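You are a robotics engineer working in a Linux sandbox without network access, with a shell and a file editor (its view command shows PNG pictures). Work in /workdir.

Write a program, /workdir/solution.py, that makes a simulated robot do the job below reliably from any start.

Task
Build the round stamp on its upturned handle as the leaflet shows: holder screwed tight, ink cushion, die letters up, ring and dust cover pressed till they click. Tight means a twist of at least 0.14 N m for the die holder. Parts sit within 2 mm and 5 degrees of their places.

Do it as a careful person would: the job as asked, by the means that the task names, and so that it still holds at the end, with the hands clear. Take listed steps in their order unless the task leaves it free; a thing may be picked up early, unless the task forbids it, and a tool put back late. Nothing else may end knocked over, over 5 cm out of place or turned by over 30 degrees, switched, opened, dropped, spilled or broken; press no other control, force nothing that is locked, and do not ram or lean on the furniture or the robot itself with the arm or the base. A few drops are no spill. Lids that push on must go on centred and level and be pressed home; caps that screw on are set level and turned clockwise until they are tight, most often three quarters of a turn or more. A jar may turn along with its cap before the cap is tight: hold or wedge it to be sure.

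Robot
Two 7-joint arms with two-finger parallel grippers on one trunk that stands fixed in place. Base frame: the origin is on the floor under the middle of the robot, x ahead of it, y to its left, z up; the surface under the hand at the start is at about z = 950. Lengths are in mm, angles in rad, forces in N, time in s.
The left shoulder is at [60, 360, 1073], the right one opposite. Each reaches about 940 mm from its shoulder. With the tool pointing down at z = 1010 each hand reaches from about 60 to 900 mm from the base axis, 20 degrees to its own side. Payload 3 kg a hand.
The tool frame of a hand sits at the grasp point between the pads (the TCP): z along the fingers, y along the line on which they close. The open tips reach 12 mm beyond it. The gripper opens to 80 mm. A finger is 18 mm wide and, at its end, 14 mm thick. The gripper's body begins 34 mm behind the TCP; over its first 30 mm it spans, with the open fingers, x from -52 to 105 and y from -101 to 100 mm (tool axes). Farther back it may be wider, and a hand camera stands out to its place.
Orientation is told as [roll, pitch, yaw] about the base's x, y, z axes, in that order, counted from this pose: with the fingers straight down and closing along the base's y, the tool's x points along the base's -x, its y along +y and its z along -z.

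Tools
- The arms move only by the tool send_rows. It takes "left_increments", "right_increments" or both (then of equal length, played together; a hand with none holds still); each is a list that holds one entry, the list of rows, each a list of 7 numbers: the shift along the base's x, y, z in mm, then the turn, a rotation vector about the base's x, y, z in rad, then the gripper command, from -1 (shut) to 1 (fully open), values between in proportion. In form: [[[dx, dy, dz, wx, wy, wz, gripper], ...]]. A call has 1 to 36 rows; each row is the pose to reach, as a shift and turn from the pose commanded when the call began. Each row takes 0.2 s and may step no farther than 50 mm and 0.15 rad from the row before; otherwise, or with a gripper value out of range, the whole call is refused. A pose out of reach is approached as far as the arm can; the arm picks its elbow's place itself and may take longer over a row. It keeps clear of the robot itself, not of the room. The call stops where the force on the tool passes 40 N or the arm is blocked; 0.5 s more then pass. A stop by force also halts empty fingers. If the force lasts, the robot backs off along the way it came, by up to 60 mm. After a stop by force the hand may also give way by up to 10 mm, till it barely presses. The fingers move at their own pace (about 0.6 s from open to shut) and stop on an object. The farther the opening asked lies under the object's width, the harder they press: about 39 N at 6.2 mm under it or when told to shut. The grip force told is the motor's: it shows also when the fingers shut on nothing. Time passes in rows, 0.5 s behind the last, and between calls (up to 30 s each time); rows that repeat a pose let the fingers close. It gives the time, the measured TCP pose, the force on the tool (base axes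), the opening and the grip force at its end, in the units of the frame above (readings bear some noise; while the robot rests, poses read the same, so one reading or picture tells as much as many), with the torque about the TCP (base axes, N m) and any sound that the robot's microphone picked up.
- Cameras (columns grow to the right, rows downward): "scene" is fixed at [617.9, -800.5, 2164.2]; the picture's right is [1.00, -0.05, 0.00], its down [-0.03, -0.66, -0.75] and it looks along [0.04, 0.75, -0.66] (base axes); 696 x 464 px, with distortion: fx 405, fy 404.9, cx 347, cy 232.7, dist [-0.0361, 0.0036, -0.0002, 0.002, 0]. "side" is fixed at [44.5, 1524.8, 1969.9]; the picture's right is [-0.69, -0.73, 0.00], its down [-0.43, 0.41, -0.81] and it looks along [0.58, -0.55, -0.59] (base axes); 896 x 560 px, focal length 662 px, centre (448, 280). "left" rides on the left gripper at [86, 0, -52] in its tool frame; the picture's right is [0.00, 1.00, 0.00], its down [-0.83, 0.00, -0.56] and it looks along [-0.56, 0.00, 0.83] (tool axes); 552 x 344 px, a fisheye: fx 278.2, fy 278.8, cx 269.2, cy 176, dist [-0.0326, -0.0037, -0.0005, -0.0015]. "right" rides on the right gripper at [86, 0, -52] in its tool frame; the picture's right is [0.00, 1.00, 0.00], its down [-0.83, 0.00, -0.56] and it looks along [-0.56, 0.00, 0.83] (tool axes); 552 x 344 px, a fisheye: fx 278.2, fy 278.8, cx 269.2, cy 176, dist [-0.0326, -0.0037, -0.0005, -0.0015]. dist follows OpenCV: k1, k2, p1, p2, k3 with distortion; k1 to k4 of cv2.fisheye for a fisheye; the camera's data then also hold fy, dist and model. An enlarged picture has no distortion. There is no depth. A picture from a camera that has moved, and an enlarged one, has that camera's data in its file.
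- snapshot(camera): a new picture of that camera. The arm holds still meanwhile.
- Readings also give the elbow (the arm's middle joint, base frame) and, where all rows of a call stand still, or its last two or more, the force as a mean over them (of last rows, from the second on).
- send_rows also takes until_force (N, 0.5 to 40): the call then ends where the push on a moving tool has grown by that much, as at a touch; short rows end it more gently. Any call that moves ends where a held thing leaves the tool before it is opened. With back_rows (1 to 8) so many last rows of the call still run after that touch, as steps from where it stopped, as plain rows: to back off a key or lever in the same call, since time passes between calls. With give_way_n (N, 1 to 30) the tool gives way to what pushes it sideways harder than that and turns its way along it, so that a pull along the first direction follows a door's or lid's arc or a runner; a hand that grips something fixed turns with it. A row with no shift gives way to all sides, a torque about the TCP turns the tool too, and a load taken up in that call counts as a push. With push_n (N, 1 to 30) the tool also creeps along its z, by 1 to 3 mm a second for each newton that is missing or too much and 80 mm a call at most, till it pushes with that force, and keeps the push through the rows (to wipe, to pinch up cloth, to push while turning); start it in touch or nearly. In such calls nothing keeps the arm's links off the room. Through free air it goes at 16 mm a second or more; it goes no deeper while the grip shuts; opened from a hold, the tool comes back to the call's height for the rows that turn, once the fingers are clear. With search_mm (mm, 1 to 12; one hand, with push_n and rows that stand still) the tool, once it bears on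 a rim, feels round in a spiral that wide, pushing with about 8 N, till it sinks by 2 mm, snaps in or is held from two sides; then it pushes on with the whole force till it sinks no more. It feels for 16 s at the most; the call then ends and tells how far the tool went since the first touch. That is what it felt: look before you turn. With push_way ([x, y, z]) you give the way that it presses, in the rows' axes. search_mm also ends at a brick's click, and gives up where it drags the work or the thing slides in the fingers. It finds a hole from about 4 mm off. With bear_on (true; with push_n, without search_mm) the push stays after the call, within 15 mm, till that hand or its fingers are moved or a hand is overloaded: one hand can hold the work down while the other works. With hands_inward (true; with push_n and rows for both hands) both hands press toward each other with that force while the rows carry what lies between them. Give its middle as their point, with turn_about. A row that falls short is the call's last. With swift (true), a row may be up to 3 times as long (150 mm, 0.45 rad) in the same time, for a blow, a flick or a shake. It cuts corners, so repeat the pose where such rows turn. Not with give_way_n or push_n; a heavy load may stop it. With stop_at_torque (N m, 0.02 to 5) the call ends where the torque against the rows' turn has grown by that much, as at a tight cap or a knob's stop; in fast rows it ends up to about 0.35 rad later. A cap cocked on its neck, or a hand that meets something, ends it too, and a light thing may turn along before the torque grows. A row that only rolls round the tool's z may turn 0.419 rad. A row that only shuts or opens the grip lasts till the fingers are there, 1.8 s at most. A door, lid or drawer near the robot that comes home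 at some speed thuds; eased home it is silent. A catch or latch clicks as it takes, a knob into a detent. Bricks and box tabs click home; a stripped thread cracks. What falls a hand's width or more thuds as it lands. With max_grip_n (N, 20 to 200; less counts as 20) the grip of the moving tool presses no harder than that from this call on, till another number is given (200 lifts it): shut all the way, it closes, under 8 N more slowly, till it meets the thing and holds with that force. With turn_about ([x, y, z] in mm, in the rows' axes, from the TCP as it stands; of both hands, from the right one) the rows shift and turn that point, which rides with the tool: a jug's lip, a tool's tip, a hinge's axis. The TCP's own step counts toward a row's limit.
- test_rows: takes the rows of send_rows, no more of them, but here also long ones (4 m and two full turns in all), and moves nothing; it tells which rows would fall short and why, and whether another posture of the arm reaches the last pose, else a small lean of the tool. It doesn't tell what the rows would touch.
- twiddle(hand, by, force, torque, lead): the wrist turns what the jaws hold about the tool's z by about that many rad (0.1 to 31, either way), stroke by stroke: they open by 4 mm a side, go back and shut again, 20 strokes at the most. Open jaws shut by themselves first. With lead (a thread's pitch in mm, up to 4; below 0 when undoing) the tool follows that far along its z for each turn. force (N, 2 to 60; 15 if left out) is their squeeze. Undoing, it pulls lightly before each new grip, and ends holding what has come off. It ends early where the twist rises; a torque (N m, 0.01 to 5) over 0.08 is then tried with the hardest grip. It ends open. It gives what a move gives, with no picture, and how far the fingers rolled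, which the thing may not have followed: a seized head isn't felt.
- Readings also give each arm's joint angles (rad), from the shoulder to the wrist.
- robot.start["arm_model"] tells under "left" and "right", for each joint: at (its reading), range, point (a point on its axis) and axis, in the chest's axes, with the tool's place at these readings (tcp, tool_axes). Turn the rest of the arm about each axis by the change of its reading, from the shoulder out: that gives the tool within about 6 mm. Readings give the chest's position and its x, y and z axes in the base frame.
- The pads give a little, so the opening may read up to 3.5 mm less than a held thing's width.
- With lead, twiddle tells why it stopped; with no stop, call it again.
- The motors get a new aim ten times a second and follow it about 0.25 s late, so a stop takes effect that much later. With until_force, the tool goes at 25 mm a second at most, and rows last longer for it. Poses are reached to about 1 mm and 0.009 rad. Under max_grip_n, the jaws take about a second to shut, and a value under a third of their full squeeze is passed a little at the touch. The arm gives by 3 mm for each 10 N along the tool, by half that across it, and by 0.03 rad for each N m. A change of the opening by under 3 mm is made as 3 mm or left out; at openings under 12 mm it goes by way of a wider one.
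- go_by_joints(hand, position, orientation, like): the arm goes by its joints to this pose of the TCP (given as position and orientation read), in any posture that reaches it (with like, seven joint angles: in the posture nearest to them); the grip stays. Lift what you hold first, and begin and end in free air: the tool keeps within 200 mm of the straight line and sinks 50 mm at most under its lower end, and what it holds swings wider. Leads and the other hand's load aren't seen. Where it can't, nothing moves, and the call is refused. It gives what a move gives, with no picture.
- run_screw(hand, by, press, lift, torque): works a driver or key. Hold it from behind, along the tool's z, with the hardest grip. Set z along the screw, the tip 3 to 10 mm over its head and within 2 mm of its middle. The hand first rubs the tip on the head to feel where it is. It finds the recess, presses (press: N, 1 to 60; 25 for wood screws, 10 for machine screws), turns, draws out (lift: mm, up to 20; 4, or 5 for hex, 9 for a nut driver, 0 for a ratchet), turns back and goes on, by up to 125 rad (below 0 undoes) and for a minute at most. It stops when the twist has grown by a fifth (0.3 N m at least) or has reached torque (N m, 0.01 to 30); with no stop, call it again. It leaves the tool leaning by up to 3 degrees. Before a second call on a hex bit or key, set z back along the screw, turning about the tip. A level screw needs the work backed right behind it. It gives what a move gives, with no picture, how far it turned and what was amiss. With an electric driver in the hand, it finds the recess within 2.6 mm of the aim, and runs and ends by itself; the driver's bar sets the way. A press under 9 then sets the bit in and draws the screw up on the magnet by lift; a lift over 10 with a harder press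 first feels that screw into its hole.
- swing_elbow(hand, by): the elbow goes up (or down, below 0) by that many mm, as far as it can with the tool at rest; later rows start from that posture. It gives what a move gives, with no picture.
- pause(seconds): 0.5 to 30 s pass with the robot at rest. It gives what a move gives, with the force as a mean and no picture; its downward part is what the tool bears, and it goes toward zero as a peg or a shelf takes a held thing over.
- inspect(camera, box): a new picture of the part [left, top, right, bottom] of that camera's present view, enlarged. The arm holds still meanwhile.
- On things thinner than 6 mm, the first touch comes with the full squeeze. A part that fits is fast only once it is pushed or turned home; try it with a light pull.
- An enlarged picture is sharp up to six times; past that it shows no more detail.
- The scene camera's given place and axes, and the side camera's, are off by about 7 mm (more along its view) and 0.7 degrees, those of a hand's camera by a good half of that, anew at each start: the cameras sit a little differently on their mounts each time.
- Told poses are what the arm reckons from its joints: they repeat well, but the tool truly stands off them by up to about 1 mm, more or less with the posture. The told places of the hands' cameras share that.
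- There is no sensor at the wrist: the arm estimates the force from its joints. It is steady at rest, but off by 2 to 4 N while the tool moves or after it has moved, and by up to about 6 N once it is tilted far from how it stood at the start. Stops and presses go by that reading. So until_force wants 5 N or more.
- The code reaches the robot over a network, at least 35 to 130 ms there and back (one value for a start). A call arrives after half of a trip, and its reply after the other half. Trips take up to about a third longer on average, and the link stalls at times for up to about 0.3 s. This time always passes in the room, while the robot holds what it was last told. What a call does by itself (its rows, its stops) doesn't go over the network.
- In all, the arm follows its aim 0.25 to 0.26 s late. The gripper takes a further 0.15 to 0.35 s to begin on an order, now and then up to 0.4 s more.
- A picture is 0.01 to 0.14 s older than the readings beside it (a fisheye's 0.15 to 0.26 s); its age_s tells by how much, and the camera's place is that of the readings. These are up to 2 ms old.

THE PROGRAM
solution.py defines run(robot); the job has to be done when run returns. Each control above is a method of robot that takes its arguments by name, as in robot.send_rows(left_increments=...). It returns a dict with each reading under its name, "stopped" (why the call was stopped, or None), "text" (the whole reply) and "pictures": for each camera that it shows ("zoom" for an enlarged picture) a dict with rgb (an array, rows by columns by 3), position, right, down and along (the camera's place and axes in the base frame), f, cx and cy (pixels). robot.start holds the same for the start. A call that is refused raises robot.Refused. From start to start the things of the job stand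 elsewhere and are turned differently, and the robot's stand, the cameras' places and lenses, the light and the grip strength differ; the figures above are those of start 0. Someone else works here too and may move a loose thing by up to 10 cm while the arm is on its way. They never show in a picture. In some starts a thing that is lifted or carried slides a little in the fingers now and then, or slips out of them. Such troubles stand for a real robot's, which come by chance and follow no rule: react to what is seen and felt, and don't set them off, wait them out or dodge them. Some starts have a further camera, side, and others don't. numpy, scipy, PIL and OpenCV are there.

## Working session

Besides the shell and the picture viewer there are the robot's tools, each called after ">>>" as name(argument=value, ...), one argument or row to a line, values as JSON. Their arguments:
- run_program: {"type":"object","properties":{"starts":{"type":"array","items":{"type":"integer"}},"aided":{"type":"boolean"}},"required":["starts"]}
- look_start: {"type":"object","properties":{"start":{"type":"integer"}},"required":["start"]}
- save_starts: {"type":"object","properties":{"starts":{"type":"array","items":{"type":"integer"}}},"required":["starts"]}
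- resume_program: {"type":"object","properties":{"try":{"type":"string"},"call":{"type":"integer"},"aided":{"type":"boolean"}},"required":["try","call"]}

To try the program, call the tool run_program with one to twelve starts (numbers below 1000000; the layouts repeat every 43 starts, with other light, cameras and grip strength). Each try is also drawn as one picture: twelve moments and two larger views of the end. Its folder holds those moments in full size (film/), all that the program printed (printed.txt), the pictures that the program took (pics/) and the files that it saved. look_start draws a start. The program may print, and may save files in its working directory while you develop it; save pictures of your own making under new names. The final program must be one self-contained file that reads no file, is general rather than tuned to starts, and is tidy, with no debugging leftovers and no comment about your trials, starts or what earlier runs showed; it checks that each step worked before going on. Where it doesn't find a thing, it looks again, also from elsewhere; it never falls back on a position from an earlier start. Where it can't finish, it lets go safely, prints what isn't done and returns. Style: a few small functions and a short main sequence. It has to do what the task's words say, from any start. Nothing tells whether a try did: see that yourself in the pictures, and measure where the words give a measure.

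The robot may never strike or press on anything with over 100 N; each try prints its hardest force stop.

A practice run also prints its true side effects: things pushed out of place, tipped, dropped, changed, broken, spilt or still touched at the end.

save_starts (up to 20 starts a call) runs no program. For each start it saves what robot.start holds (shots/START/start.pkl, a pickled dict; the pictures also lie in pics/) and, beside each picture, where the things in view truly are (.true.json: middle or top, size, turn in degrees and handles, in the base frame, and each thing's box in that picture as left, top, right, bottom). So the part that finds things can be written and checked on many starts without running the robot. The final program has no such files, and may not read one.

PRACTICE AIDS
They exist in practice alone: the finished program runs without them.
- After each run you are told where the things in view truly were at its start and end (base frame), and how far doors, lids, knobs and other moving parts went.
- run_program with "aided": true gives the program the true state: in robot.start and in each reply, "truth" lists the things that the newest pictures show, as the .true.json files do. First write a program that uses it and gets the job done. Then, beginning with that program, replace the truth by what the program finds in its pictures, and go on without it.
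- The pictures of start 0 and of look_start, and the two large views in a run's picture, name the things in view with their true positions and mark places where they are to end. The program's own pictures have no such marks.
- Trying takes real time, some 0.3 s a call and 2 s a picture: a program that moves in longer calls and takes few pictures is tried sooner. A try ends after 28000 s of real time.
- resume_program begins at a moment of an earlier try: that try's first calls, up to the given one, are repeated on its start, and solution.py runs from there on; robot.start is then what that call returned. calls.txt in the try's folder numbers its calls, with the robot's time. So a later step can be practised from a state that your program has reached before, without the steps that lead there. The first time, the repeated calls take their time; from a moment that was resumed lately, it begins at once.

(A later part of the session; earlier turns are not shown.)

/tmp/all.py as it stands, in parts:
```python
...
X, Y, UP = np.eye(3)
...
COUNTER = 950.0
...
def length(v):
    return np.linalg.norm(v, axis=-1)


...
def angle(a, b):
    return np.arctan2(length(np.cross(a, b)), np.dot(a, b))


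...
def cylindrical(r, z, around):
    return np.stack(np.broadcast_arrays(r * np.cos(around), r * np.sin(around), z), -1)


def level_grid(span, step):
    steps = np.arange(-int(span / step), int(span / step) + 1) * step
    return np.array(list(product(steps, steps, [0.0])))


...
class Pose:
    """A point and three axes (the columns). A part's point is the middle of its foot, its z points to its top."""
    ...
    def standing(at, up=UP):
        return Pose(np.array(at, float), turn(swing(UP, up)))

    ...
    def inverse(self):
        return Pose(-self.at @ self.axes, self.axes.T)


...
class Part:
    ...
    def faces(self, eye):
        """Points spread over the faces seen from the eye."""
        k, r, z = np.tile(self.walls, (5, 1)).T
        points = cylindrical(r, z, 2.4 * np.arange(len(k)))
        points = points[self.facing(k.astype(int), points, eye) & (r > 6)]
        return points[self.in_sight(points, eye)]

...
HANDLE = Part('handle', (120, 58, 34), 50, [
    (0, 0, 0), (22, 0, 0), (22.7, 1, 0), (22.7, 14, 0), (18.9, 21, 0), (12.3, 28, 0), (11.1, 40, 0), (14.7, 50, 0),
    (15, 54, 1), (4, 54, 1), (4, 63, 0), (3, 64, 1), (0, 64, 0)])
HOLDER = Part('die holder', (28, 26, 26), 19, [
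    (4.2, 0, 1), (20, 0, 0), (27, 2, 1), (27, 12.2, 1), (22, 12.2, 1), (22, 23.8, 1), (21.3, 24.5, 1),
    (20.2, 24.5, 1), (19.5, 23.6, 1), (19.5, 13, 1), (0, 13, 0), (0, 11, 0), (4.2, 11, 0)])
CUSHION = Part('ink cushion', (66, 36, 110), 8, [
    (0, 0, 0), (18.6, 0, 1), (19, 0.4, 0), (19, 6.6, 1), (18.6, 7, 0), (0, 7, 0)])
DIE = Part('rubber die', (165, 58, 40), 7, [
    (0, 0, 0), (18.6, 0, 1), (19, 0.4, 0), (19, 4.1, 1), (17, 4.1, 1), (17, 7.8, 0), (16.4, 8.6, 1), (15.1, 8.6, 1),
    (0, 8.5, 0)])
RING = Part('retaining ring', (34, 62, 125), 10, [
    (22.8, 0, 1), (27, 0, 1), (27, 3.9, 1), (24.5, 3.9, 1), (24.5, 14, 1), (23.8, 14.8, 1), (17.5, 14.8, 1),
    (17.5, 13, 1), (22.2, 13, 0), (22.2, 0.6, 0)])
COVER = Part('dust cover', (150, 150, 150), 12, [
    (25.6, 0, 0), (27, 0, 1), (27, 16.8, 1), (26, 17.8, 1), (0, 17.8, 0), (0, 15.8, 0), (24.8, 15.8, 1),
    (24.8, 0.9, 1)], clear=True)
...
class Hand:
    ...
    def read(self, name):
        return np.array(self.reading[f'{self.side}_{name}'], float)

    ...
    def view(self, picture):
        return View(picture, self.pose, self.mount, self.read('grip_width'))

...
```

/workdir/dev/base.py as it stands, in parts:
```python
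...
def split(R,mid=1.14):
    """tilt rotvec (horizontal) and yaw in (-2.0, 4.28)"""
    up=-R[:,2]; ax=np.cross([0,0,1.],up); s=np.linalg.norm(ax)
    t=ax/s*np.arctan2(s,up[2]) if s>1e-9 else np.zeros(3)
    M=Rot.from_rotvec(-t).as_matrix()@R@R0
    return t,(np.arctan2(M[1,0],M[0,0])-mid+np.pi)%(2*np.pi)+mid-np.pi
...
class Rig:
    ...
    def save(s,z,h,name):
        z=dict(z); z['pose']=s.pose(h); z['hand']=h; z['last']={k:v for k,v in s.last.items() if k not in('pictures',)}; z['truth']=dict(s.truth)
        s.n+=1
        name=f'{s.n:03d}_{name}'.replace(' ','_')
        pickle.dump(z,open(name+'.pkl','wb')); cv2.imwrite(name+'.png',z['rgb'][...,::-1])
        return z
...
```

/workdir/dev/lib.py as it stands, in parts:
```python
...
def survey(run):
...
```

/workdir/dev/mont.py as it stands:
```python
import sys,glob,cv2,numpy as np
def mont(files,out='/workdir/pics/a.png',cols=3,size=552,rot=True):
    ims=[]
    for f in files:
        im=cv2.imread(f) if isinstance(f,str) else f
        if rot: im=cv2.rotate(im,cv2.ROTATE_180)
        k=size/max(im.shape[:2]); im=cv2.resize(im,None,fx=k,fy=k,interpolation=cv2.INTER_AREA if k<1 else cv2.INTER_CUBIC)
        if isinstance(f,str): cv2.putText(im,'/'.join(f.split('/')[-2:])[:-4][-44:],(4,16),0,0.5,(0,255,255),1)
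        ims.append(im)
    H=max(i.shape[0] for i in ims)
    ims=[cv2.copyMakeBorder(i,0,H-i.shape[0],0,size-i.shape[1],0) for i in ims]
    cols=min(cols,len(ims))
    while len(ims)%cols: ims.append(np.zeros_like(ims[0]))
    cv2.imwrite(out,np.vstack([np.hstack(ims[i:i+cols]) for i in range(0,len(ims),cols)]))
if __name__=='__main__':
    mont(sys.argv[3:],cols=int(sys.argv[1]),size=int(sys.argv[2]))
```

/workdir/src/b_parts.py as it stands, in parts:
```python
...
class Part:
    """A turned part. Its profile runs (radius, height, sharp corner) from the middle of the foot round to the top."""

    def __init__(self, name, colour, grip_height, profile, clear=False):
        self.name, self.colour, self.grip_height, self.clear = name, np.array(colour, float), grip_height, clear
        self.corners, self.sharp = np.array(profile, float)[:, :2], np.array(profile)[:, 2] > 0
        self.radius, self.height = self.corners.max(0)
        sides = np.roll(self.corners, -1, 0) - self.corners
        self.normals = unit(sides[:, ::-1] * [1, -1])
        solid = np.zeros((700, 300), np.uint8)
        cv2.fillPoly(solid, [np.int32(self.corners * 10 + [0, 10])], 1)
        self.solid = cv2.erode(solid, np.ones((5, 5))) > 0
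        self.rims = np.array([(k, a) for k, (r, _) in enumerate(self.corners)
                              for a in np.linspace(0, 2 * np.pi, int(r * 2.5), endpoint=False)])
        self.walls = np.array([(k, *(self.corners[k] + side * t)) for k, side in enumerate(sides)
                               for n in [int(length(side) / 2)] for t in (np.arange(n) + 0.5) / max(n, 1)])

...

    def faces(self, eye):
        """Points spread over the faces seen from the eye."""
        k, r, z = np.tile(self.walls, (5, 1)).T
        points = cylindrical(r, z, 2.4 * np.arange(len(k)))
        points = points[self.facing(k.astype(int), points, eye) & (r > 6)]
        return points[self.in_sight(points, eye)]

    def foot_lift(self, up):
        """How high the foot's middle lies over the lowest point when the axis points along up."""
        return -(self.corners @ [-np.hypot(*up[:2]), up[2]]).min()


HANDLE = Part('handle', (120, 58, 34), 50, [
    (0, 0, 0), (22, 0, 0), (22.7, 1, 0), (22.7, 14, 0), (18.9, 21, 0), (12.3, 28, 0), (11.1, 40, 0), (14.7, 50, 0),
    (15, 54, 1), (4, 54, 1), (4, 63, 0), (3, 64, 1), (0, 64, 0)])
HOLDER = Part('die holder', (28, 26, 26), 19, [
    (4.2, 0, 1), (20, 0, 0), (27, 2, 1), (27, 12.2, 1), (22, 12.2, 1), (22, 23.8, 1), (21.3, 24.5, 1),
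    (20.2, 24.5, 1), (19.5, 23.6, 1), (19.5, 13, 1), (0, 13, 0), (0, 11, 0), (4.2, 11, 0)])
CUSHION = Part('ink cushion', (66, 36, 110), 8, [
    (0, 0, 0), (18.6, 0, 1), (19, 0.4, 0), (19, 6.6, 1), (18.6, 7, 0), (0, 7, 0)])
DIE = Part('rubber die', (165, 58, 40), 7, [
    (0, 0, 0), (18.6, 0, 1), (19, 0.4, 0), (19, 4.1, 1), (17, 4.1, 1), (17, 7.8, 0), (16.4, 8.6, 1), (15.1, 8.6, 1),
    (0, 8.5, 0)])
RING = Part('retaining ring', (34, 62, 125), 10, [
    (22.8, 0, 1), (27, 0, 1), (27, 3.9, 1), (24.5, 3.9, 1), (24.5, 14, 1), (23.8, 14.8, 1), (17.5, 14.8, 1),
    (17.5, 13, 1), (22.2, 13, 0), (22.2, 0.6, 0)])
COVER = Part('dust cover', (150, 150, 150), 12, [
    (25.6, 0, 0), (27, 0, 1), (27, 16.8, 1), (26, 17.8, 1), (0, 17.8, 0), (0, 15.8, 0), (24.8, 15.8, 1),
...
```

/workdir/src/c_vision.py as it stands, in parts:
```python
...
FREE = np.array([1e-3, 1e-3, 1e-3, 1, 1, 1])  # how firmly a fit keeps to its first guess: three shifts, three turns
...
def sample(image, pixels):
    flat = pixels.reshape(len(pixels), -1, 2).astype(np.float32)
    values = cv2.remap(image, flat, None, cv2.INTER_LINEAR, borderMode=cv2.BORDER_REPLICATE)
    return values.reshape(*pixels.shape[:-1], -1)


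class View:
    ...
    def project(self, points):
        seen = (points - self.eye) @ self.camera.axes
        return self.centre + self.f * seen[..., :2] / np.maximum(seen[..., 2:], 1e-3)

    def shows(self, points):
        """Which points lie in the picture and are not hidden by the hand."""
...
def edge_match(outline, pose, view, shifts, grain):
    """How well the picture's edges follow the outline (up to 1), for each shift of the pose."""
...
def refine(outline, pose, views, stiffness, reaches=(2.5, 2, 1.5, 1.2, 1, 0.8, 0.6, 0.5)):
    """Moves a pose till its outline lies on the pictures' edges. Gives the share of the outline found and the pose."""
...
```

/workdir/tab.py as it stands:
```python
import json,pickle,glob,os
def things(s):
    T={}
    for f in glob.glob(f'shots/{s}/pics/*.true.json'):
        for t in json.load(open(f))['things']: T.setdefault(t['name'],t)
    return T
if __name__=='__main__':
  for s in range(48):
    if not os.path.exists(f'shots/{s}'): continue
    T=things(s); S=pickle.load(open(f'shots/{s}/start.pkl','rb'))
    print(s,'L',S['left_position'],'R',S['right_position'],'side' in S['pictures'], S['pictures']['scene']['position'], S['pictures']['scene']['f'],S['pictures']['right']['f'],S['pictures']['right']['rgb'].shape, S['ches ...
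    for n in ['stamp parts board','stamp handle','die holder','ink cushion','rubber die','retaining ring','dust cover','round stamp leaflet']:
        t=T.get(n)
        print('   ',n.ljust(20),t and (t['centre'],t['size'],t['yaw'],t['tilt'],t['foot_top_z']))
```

View /workdir/pics/a.png

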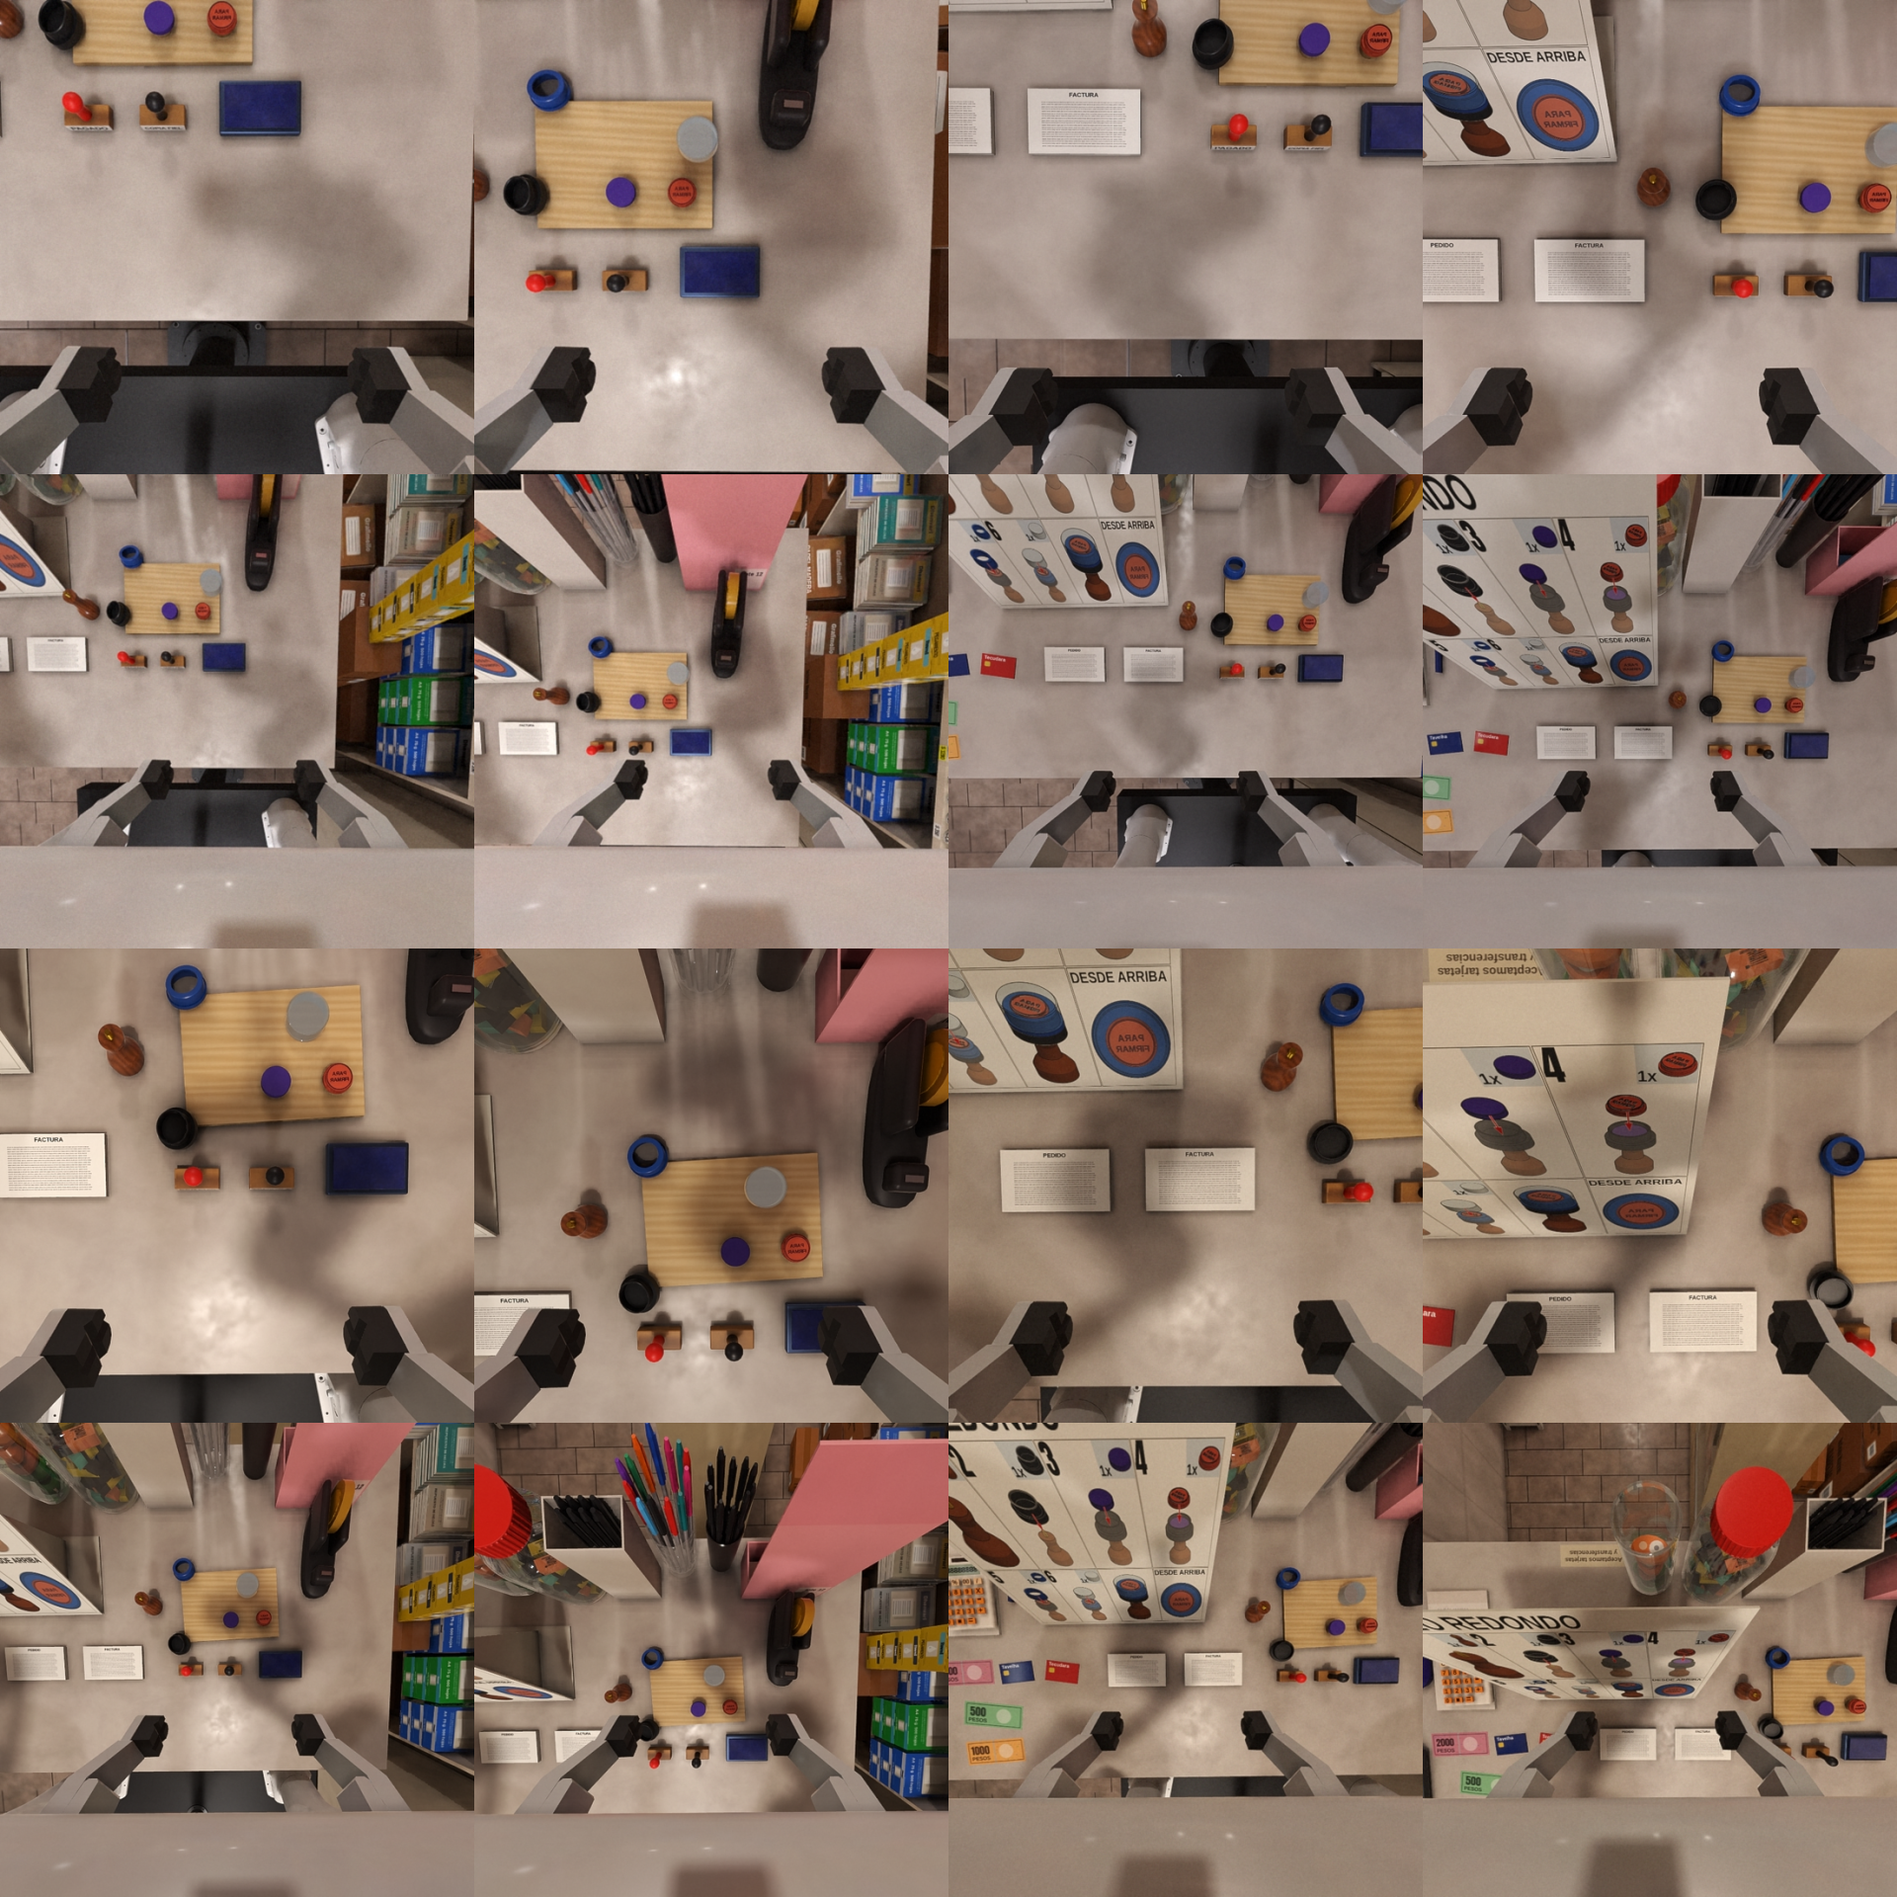

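```bash
cd /workdir; cat >> dev/lib.py <<'E'
NM={'rubber die':DIE,'ink cushion':CUSHION,'die holder':HOLDER,'retaining ring':RING,'dust cover':COVER,'stamp handle':HANDLE}
E
cat > dev/t5.py <<'E'
from lib import *
def tilts(): return [UP]+[cylindrical(np.sin(t),np.cos(t),a) for t,n in((0.3,10),) for a in np.arange(n)*2*np.pi/n]
ST={n:[] for n in NM}
for run in sorted(glob.glob('runs/024_start*')):
    S=survey(run); T=things(int(run.split('start')[1]))
    for n,part in NM.items():
        c=np.array(T[n]['centre']); vs=[v for v in S['mid'] if v.shows(c+level_grid(25,25)).all()]
        sh=level_grid(4,1); C=[]
        for up in tilts():
            g=Pose.standing(c-up*part.height/2,up); e=sum(edge_match(part.outline,g,v,sh,2) for v in vs)/len(vs); C.append((e.max(),g+sh[e.argmax()]))
        e0=C[0][0]; C.sort(key=lambda c:-c[0])
        sc,p=refine(part.outline,C[0][1],vs,FREE,(3,2.5,2,1.5,1.5,1))
        print(run[5:],n.ljust(15),len(vs),'level',round(e0,2),'best',round(C[0][0],2),'fit',round(sc,2),p([0,0,part.height/2])-c,T[n]['tilt'],np.degrees(angle(p.z,UP)).round(1))
        for v in vs:
            P=p(part.faces(p.inverse()(v.eye))); col=np.median(sample(v.log,v.project(P)[:,None])[:,0],0); ref=np.median(v.log.reshape(-1,3),0)
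            ST[n].append(np.r_[col,col-ref])
for n in ST:
    a=np.array(ST[n]); 
    for nm,b in(('abs',a[:,:3]),('rel',a[:,3:])):
        f=np.c_[b.mean(1),b[:,0]-b[:,1],b[:,2]-b[:,1]]; print(n.ljust(15),nm,f.mean(0),f.std(0),f.min(0),f.max(0))
E
python3 dev/t5.py
```

```text
024_start16 rubber die      4 level 0.82 best 0.82 fit 0.6 [ 2.97 -0.95  3.  ] 0 5.6
024_start16 ink cushion     4 level 0.92 best 0.92 fit 0.67 [ 2.85 -0.25  3.91] 0 3.0
024_start16 die holder      4 level 0.76 best 0.76 fit 0.54 [ 2.96 -1.8   3.11] 0 2.7
024_start16 retaining ring  4 level 0.85 best 0.85 fit 0.64 [ 2.2  -0.35  5.01] 0 0.9
024_start16 dust cover      4 level 0.44 best 0.47 fit 0.44 [2.2  0.33 4.86] 17 15.6
024_start16 stamp handle    2 level 0.76 best 0.76 fit 0.76 [ 1.97 -1.12 -1.53] 0 0.7
024_start2 rubber die      2 level 0.91 best 0.91 fit 0.69 [ 0.68 -1.04  0.7 ] 0 1.3
024_start2 ink cushion     3 level 0.94 best 0.94 fit 0.72 [ 1.16 -0.86 -1.5 ] 0 2.1
024_start2 die holder      4 level 0.79 best 0.79 fit 0.57 [ 2.21 -0.51 -2.28] 0 2.2
024_start2 retaining ring  4 level 0.8 best 0.84 fit 0.59 [ 1.72 -0.1  -1.29] 20 17.8
024_start2 dust cover      2 level 0.7 best 0.7 fit 0.53 [ 0.83 -0.34 -1.44] 0 3.0
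024_start2 stamp handle    4 level 0.7 best 0.7 fit 0.63 [ 0.11 -0.45 -3.77] 0 0.3
024_start21 rubber die      2 level 0.88 best 0.88 fit 0.72 [ 2.42 -0.73  2.15] 0 1.8
024_start21 ink cushion     2 level 0.96 best 0.96 fit 0.93 [ 2.15 -1.06  0.51] 0 0.8
024_start21 die holder      3 level 0.74 best 0.76 fit 0.65 [ 1.61 -0.01 -1.93] 14 14.7
024_start21 retaining ring  4 level 0.82 best 0.83 fit 0.64 [ 1.28  0.49 -0.78] 13 13.3
024_start21 dust cover      2 level 0.81 best 0.81 fit 0.65 [ 1.96 -0.43  1.  ] 0 4.2
024_start21 stamp handle    4 level 0.72 best 0.72 fit 0.68 [ 1.01  0.64 -0.86] 0 0.1
024_start27 rubber die      2 level 0.74 best 0.74 fit 0.69 [ 0.03 -0.   -4.82] 0 1.2
024_start27 ink cushion     3 level 0.88 best 0.88 fit 0.87 [-0.21  0.19 -4.74] 0 0.9
024_start27 die holder      3 level 0.67 best 0.69 fit 0.54 [-1.63 -0.79 -2.58] 15 16.9
024_start27 retaining ring  2 level 0.76 best 0.78 fit 0.8 [ 0.6   0.38 -5.11] 14 13.9
024_start27 dust cover      1 level 0.77 best 0.81 fit 0.61 [-4.59 -1.67  6.85] 0 21.0
024_start27 stamp handle    1 level 0.78 best 0.78 fit 0.76 [ 1.09  2.36 -6.97] 0 0.7
024_start30 rubber die      3 level 0.83 best 0.83 fit 0.56 [ 0.91 -0.68 -0.23] 0 6.9
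024_start30 ink cushion     4 level 0.9 best 0.9 fit 0.57 [ 2.4  -0.8  -0.82] 0 5.4
024_start30 die holder      2 level 0.74 best 0.75 fit 0.57 [-0.63 -1.09 -1.93] 14 16.3
024_start30 retaining ring  4 level 0.8 best 0.8 fit 0.54 [ 2.02  0.34 -0.54] 16 3.9
024_start30 dust cover      4 level 0.56 best 0.56 fit 0.39 [ 2.3  -0.42 -0.36] 0 5.2
024_start30 stamp handle    3 level 0.64 best 0.64 fit 0.57 [ 1.26  0.66 -2.71] 0 1.7
024_start34 rubber die      4 level 0.87 best 0.87 fit 0.69 [ 0.95 -0.79  1.07] 0 0.8
024_start34 ink cushion     4 level 0.96 best 0.96 fit 0.87 [ 1.22 -0.88  0.35] 0 1.4
024_start34 die holder      4 level 0.8 best 0.8 fit 0.68 [ 1.36 -0.71 -0.55] 0 0.4
024_start34 retaining ring  2 level 0.9 best 0.9 fit 0.74 [ 0.67 -0.73 -0.16] 0 1.2
024_start34 dust cover      2 level 0.45 best 0.56 fit 0.56 [ 1.51 -1.18  0.2 ] 16 16.3
024_start34 stamp handle    2 level 0.78 best 0.78 fit 0.74 [ 2.19  0.26 -1.77] 0 0.1
024_start40 rubber die      2 level 0.89 best 0.89 fit 0.7 [0.04 1.71 0.24] 0 5.4
024_start40 ink cushion     4 level 0.96 best 0.96 fit 0.88 [0.5  1.98 0.19] 0 1.1
024_start40 die holder      1 level 0.79 best 0.82 fit 0.66 [ 1.15  1.09 -4.6 ] 15 14.7
024_start40 retaining ring  4 level 0.93 best 0.93 fit 0.75 [1.15 2.13 1.58] 0 0.6
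024_start40 dust cover      4 level 0.56 best 0.61 fit 0.53 [0.69 2.49 1.09] 10 12.3
024_start40 stamp handle    2 level 0.78 best 0.78 fit 0.72 [1.44 0.77 0.21] 0 0.4
024_start9 rubber die      3 level 0.86 best 0.86 fit 0.66 [ 1.88 -0.63 -1.29] 0 1.0
024_start9 ink cushion     4 level 0.93 best 0.93 fit 0.77 [ 1.68  0.02 -2.15] 0 0.3
024_start9 die holder      2 level 0.82 best 0.82 fit 0.72 [ 1.63 -0.53 -3.18] 0 0.8
024_start9 retaining ring  2 level 0.81 best 0.83 fit 0.72 [ 2.16 -0.27 -3.12] 16 16.2
024_start9 dust cover      1 level 0.76 best 0.82 fit 0.59 [ 1.51 -0.99  0.59] 0 14.4
024_start9 stamp handle    2 level 0.76 best 0.76 fit 0.77 [2.17 0.77 0.37] 0 0.5
rubber die      abs [ 4.45  0.8  -0.29] [0.11 0.04 0.05] [ 4.23  0.7  -0.37] [ 4.66  0.88 -0.11]
rubber die      rel [-0.52  0.64 -0.13] [0.09 0.03 0.03] [-0.68  0.57 -0.17] [-0.39  0.69 -0.07]
ink cushion     abs [4.39 0.36 0.74] [0.11 0.04 0.05] [4.06 0.23 0.64] [4.55 0.41 0.85]
ink cushion     rel [-0.59  0.21  0.89] [0.08 0.03 0.04] [-0.79  0.12  0.8 ] [-0.44  0.25  0.95]
die holder      abs [ 3.69  0.09 -0.06] [0.13 0.03 0.03] [ 3.49  0.03 -0.1 ] [ 3.91  0.17 -0.  ]
die holder      rel [-1.28 -0.07  0.1 ] [0.15 0.03 0.03] [-1.56 -0.14  0.03] [-0.91 -0.01  0.15]
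retaining ring  abs [ 4.27 -0.27  0.46] [0.11 0.08 0.06] [ 4.02 -0.41  0.32] [ 4.45 -0.07  0.57]
retaining ring  rel [-0.72 -0.41  0.61] [0.1  0.07 0.05] [-0.92 -0.56  0.53] [-0.53 -0.24  0.68]
dust cover      abs [ 4.95  0.05 -0.06] [0.11 0.05 0.04] [ 4.74 -0.08 -0.1 ] [5.13 0.13 0.03]
dust cover      rel [-0.04 -0.1   0.09] [0.05 0.02 0.02] [-0.11 -0.15  0.06] [ 0.04 -0.06  0.14]
stamp handle    abs [ 4.21  0.5  -0.33] [0.09 0.06 0.04] [ 4.05  0.36 -0.39] [ 4.4   0.58 -0.24]
stamp handle    rel [-0.78  0.36 -0.19] [0.08 0.03 0.03] [-0.92  0.3  -0.25] [-0.66  0.43 -0.12]
```

```bash
cd /workdir; python3 - <<'E'
s=open('src/b_parts.py').read()
i=s.index("    def faces(self, eye):"); j=s.index("    def foot_lift")
s=s[:i]+s[j:]
s=s.replace("Part('handle', (120, 58, 34), 50,","Part('handle', (-0.8, 0.36, -0.19), 28,")
s=s.replace("Part('die holder', (28, 26, 26), 19,","Part('die holder', (-1.3, -0.07, 0.1), 13.5,")
s=s.replace("Part('ink cushion', (66, 36, 110), 8,","Part('ink cushion', (-0.6, 0.21, 0.89), 2.5,")
s=s.replace("Part('rubber die', (165, 58, 40), 7,","Part('rubber die', (-0.5, 0.64, -0.13), 2,")
s=s.replace("Part('retaining ring', (34, 62, 125), 10,","Part('retaining ring', (-0.7, -0.41, 0.61), 5.8,")
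s=s.replace("Part('dust cover', (150, 150, 150), 12,","Part('dust cover', (0, -0.1, 0.09), 7.5,")
s=s.replace("colour, grip_height, profile, clear=False","tone, tips, profile, clear=False").replace("self.name, self.colour, self.grip_height, self.clear = name, np.array(colour, float), grip_height, clear","self.name, self.tone, self.tips, self.clear = name, np.array(tone), tips, clear")
s=s.replace('''    """A turned part. Its profile runs (radius, height, sharp corner) from the middle of the foot round to the top."""
''','''    """A turned part.

    tone: its brightness, redness and blueness beside the counter's. tips: how high over its foot the finger tips
    end in a grip. profile: (radius, height, sharp corner), from the middle of the foot round to the top.
    """
''')
open('src/b_parts.py','w').write(s)
E
cat > src/e_room.py <<'E'
# ---------------------------------------------------------------- surveying the counter from above

CEILING = COUNTER + 300  # the hands pass over everything at this height
TONES = np.array([[1 / 3, 1, 0], [1 / 3, -1, -1], [1 / 3, 0, 1]])


def texture(view):
    """A picture's fine detail, with the hand blanked out, and the ray of each pixel."""
    v, u = np.indices(view.log.shape[:2])
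    rays = np.dstack([u, v, np.ones_like(u)]) @ np.linalg.inv(view.lens).T @ view.camera.axes.T
    free = cv2.erode(np.uint8(view.shows(view.eye + 400 * rays)), np.ones((13, 13)))
    return (cv2.GaussianBlur(view.log, (0, 0), 0.7) - cv2.GaussianBlur(view.log, (0, 0), 4)) * free[..., None], rays


def edge_points(view, others):
    """Where the edges in a picture lie in space: at the height at which the other pictures show them alike."""
    def power(image):
        return cv2.blur(cv2.transform(image * image, np.ones((1, 3))), (5, 5))

    detail, rays = texture(view)
    details = [texture(other)[0] for other in others]
    own, powers = power(detail), [power(other) for other in details]
    drops = 1 / np.linspace(1 / (view.eye[2] - COUNTER + 35), 1 / (view.eye[2] - CEILING), 110)
    costs = np.zeros((len(drops), *own.shape), np.float32)
    for (k, drop), (other, its_detail, its_power) in product(enumerate(drops), zip(others, details, powers)):
        through = np.eye(3) - np.outer(view.eye - other.eye, UP) / drop
        warp = other.lens @ other.camera.axes.T @ through @ view.camera.axes @ np.linalg.inv(view.lens)
        seen, seen_power = (cv2.warpPerspective(image, warp, own.shape[::-1], flags=cv2.INTER_LINEAR | cv2.WARP_INVERSE_MAP)
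                            for image in (its_detail, its_power))
        costs[k] += (power(seen - detail) + 0.003) / (seen_power + own + 0.003) / len(others)
    best = costs.argmin(0)
    rival = np.where(abs(np.arange(len(drops))[:, None, None] - best) > 5, costs, 9).min(0)
    before, cost, after = (np.take_along_axis(costs, np.clip(best + i, 0, len(drops) - 1)[None], 0)[0] for i in (-1, 0, 1))
    level = best + 0.5 * (before - after) / np.maximum(before + after - 2 * cost, 1e-6)
    slope = length(np.dstack([cv2.Sobel(detail, -1, 1, 0), cv2.Sobel(detail, -1, 0, 1)]))
    on_edge = slope > 0.7 * cv2.dilate(slope, np.ones((5, 5)))
    sure = on_edge & (cost < 0.3) & (rival > 1.5 * cost + 0.08) & (best > 0) & (best < len(drops) - 1)
    return view.eye - rays[sure] * (np.interp(level[sure], np.arange(len(drops)), drops) / rays[sure, 2])[:, None]


def map_edges(stations):
    """The edge points on which the pictures from two opposite corners of a station agree."""
    found = [edge_points(views[k], views[:k] + views[k + 1:]) for views in stations for k in (0, 2)]
    return np.vstack([points[cKDTree(np.vstack(found[:i] + found[i + 1:])).query(points, 3)[0][:, 2] < 5]
                      for i, points in enumerate(found)])


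def colour_match(part, view):
    tone = (cv2.GaussianBlur(view.log, (0, 0), 0.7) - np.median(view.log[:len(view.log) * 2 // 3], (0, 1))) @ TONES
    spread = np.r_[0.35, np.full(2, 0.06 + 0.14 * length(part.tone[1:]))]
    return np.float32(np.exp(-0.5 * length((tone - part.tone) / spread) ** 2))


def sightings(part, views, feet):
    """Scores and poses of the likeliest places of a part whose foot may stand at the given heights."""
    grid = level_grid(300, 3) + views[0].eye * [1, 1, 0] + UP * (np.mean(feet) + part.height / 2)
    likeness = np.min([sample(colour_match(part, view), view.project(grid).reshape(201, 201, 2))[..., 0]
                       * view.shows(grid).reshape(201, 201) for view in views], 0)
    likeness = ndimage.gaussian_filter(likeness, part.radius / 5)
    peaks = (likeness * (likeness == ndimage.maximum_filter(likeness, 9))).ravel()
    shifts = level_grid(15, 1.5)
    for peak, foot in product(np.argsort(-peaks)[:5], feet):
        guess = Pose.standing([*grid[peak, :2], foot])
        match = np.mean([edge_match(part.outline, guess, view, shifts, 3) for view in views], 0)
        yield match.max() * min(4 * peaks[peak], 1), guess + shifts[match.argmax()]


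E
cat > dev/t6.py <<'E'
from lib import *
for run in sorted(glob.glob('runs/024_start*')):
    S=survey(run); T=things(int(run.split('start')[1])); st=[S['wide'][i:i+4] for i in range(0,16,4)]; t=time.time()
    for n,part in NM.items():
        c=np.array(T[n]['centre'])
        R=sorted((r for vs in st for r in sightings(part,vs,(950,960,970))),key=lambda r:-r[0])
        good=[r for r in R if length((r[1].at-c)[:2])<20]; bad=[r for r in R if length((r[1].at-c)[:2])>=20]
        print(run[5:],n.ljust(15),'good',round(good[0][0],2) if good else None,good[0][1]([0,0,part.height/2])-c if good else None,'bad',round(bad[0][0],2),bad[0][1].at)
    print(time.time()-t)
E
python3 dev/t6.py
```

```text
024_start16 rubber die      good 0.89 [1.9  0.81 0.3 ] bad 0.26 [612.65 438.66 950.  ]
024_start16 ink cushion     good 0.95 [ 5.15 -1.84  0.5 ] bad 0.07 [483.65 -99.84 970.  ]
024_start16 die holder      good 0.78 [ 2.65 -1.34 11.25] bad 0.56 [ 647.4  -160.69  960.  ]
024_start16 retaining ring  good 0.81 [ 4.65 -1.84  1.4 ] bad 0.33 [476.01 -60.35 970.  ]
024_start16 dust cover      good 0.54 [ 4.55 -0.12  2.9 ] bad 0.25 [465.65 392.16 950.  ]
024_start16 stamp handle    good 0.68 [2.65 0.16 0.  ] bad 0.37 [609.65 428.16 970.  ]
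6.088303804397583
024_start2 rubber die      good 0.87 [ 0.73 -0.33  0.3 ] bad 0.33 [636.15 382.78 960.  ]
024_start2 ink cushion     good 0.95 [ 3.73 -0.83 -9.5 ] bad 0.05 [ 487.23 -150.33  950.  ]
024_start2 die holder      good 0.81 [4.31 2.58 1.25] bad 0.42 [ 656.73 -265.83  950.  ]
024_start2 retaining ring  good 0.82 [ 5.73  2.67 -8.6 ] bad 0.28 [ 475.25 -163.73  970.  ]
024_start2 dust cover      good 0.68 [ 5.73 -0.83 -9.1 ] bad 0.23 [567.81 293.08 950.  ]
024_start2 stamp handle    good 0.76 [ 3.15 -0.22  0.  ] bad 0.58 [574.23 143.67 970.  ]
6.175000905990601
024_start21 rubber die      good 0.86 [ 2.63 -1.25  0.3 ] bad 0.27 [643.71 228.73 960.  ]
024_start21 ink cushion     good 0.94 [ 4.88 -1.61 -9.5 ] bad 0.02 [ 478.63 -248.75  960.  ]
024_start21 die holder      good 0.8 [ 1.88 -1.11  4.25] bad 0.39 [ 934.63 -212.75  950.  ]
024_start21 retaining ring  good 0.85 [ 5.38  1.89 -5.6 ] bad 0.34 [ 468.13 -247.25  960.  ]
024_start21 dust cover      good 0.77 [ 7.88 -2.61 -9.1 ] bad 0.27 [568.71 346.8  950.  ]
024_start21 stamp handle    good 0.68 [1.71 1.23 0.  ] bad 0.34 [622.71 336.73 950.  ]
6.056590795516968
024_start27 rubber die      good 0.87 [-2.   -2.21  0.3 ] bad 0.31 [816.29 322.95 970.  ]
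024_start27 ink cushion     good 0.95 [ 1.    0.29 -9.5 ] bad 0.09 [603.28 -99.44 950.  ]
024_start27 die holder      good 0.78 [-1.21  5.45  3.25] bad 0.63 [708.3  113.91 970.  ]
024_start27 retaining ring  good 0.81 [ 2.29 -0.05 -6.6 ] bad 0.32 [ 621.   -103.21  970.  ]
024_start27 dust cover      good 0.62 [ 0.29 -3.05 -9.1 ] bad 0.27 [607.78 449.56 950.  ]
024_start27 stamp handle    good 0.76 [-5.2  -5.09  0.  ] bad 0.66 [733.5  187.79 970.  ]
6.274449348449707
024_start30 rubber die      good 0.88 [-1.76 -0.47  0.3 ] bad 0.27 [678.17 289.56 970.  ]
024_start30 ink cushion     good 0.95 [ 1.24  0.53 -9.5 ] bad 0.07 [ 484.74 -149.97  950.  ]
024_start30 die holder      good 0.77 [ 4.24 -1.47 -5.75] bad 0.46 [ 649.74 -263.97  950.  ]
024_start30 retaining ring  good 0.85 [3.17 1.56 3.4 ] bad 0.3 [ 485.18 -196.21  970.  ]
024_start30 dust cover      good 0.7 [ 3.15 -6.28 -9.1 ] bad 0.33 [553.74 192.03 950.  ]
024_start30 stamp handle    good 0.74 [2.65 0.72 0.  ] bad 0.36 [618.17 372.06 950.  ]
6.177937984466553
024_start34 rubber die      good 0.87 [ 2.06 -2.35  0.3 ] bad 0.37 [697.06 425.82 960.  ]
024_start34 ink cushion     good 0.95 [2.19 0.66 0.5 ] bad 0.07 [ 578.56 -100.68  970.  ]
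024_start34 die holder      good 0.81 [3.69 1.16 1.25] bad 0.24 [ 814.06 -158.85  970.  ]
024_start34 retaining ring  good 0.71 [-0.44 -1.85  1.4 ] bad 0.27 [575.56 -62.85 970.  ]
024_start34 dust cover      good 0.53 [ 2.06 -0.85 -7.1 ] bad 0.21 [668.56 313.32 960.  ]
024_start34 stamp handle    good 0.74 [ 3.19 -0.34  0.  ] bad 0.32 [694.06 416.82 970.  ]
6.337026119232178
024_start40 rubber die      good 0.86 [0.45 2.74 0.3 ] bad 0.3 [647.53 296.14 970.  ]
024_start40 ink cushion     good 0.95 [0.95 2.24 0.5 ] bad 0.04 [ 507.85 -154.67  950.  ]
024_start40 die holder      good 0.74 [-0.55  2.24  4.25] bad 0.39 [ 710.35 -267.17  960.  ]
024_start40 retaining ring  good 0.84 [1.53 2.14 1.4 ] bad 0.25 [ 521.45 -153.76  970.  ]
024_start40 dust cover      good 0.65 [ 2.03  0.64 -4.1 ] bad 0.34 [ 960.95 -122.26  970.  ]
024_start40 stamp handle    good 0.78 [1.94 1.61 0.  ] bad 0.36 [640.03 401.14 950.  ]
6.321473836898804
024_start9 rubber die      good 0.89 [ 1.2  -1.29  0.3 ] bad 0.38 [729.82 434.93 960.  ]
024_start9 ink cushion     good 0.95 [-0.56 -1.19  0.5 ] bad 0.08 [ 555.82 -102.07  950.  ]
024_start9 die holder      good 0.83 [-0.18  4.8   1.25] bad 0.29 [ 821.7  -223.79  970.  ]
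024_start9 retaining ring  good 0.83 [ 3.82 -1.2  -7.6 ] bad 0.26 [ 574.2  -112.79  970.  ]
024_start9 dust cover      good 0.65 [-0.06 -0.19  0.9 ] bad 0.27 [563.32 254.93 950.  ]
024_start9 stamp handle    good 0.8 [-3.06 -2.19  0.  ] bad 0.7 [701.44 190.81 970.  ]
6.568969011306763
```

```bash
cd /workdir; cat >> dev/lib.py <<'E'
def topmap(pts,T=None,k=1):
    Hm=np.zeros((950,1100)); i=((1100-pts[:,0])).astype(int); j=((650-pts[:,1])).astype(int); m=(i>=0)&(i<950)&(j>=0)&(j<1100)
    np.maximum.at(Hm,(i[m],j[m]),pts[m,2]); Hm=cv2.dilate(Hm,np.ones((3,3)))
    im=cv2.applyColorMap((np.sqrt(np.clip((Hm-945)/290,0,1))*255).astype(np.uint8),cv2.COLORMAP_JET); im[Hm==0]=0; im[(Hm>0)&(Hm<940)]=(255,0,255)
    for n,t in (T or {}).items():
        if 'size' not in t: continue
        c=t['centre']; r=((650-c[1],1100-c[0]),(t['size'][0],t['size'][1]) if n in NM else (t['size'][0],t['size'][1]),-t['yaw']-90); cv2.polylines(im,[cv2.boxPoints(r).astype(int)],True,(255,255,255),1)
    return im
E
cat > dev/t7.py <<'E'
from lib import *
ims=[]
for run in sorted(glob.glob('runs/024_start*')):
    S=survey(run); T=things(int(run.split('start')[1])); st=[S['wide'][i:i+4] for i in range(0,16,4)]; t=time.time()
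    P=map_edges(st); print(run,len(P),time.time()-t); np.save(run+'/cloud.npy',P); ims.append(topmap(P,T))
mont(ims[:4],cols=2,size=950,rot=False); mont(ims[4:],out='pics/b.png',cols=2,size=950,rot=False)
E
python3 dev/t7.py
```

```text
runs/024_start16 69901 14.572090864181519
runs/024_start2 87670 14.61505937576294
runs/024_start21 89993 14.882177829742432
runs/024_start27 72036 13.73755407333374
runs/024_start30 93858 14.031417608261108
runs/024_start34 68872 14.72974705696106
runs/024_start40 88199 15.963035106658936
runs/024_start9 75818 17.509442567825317
```

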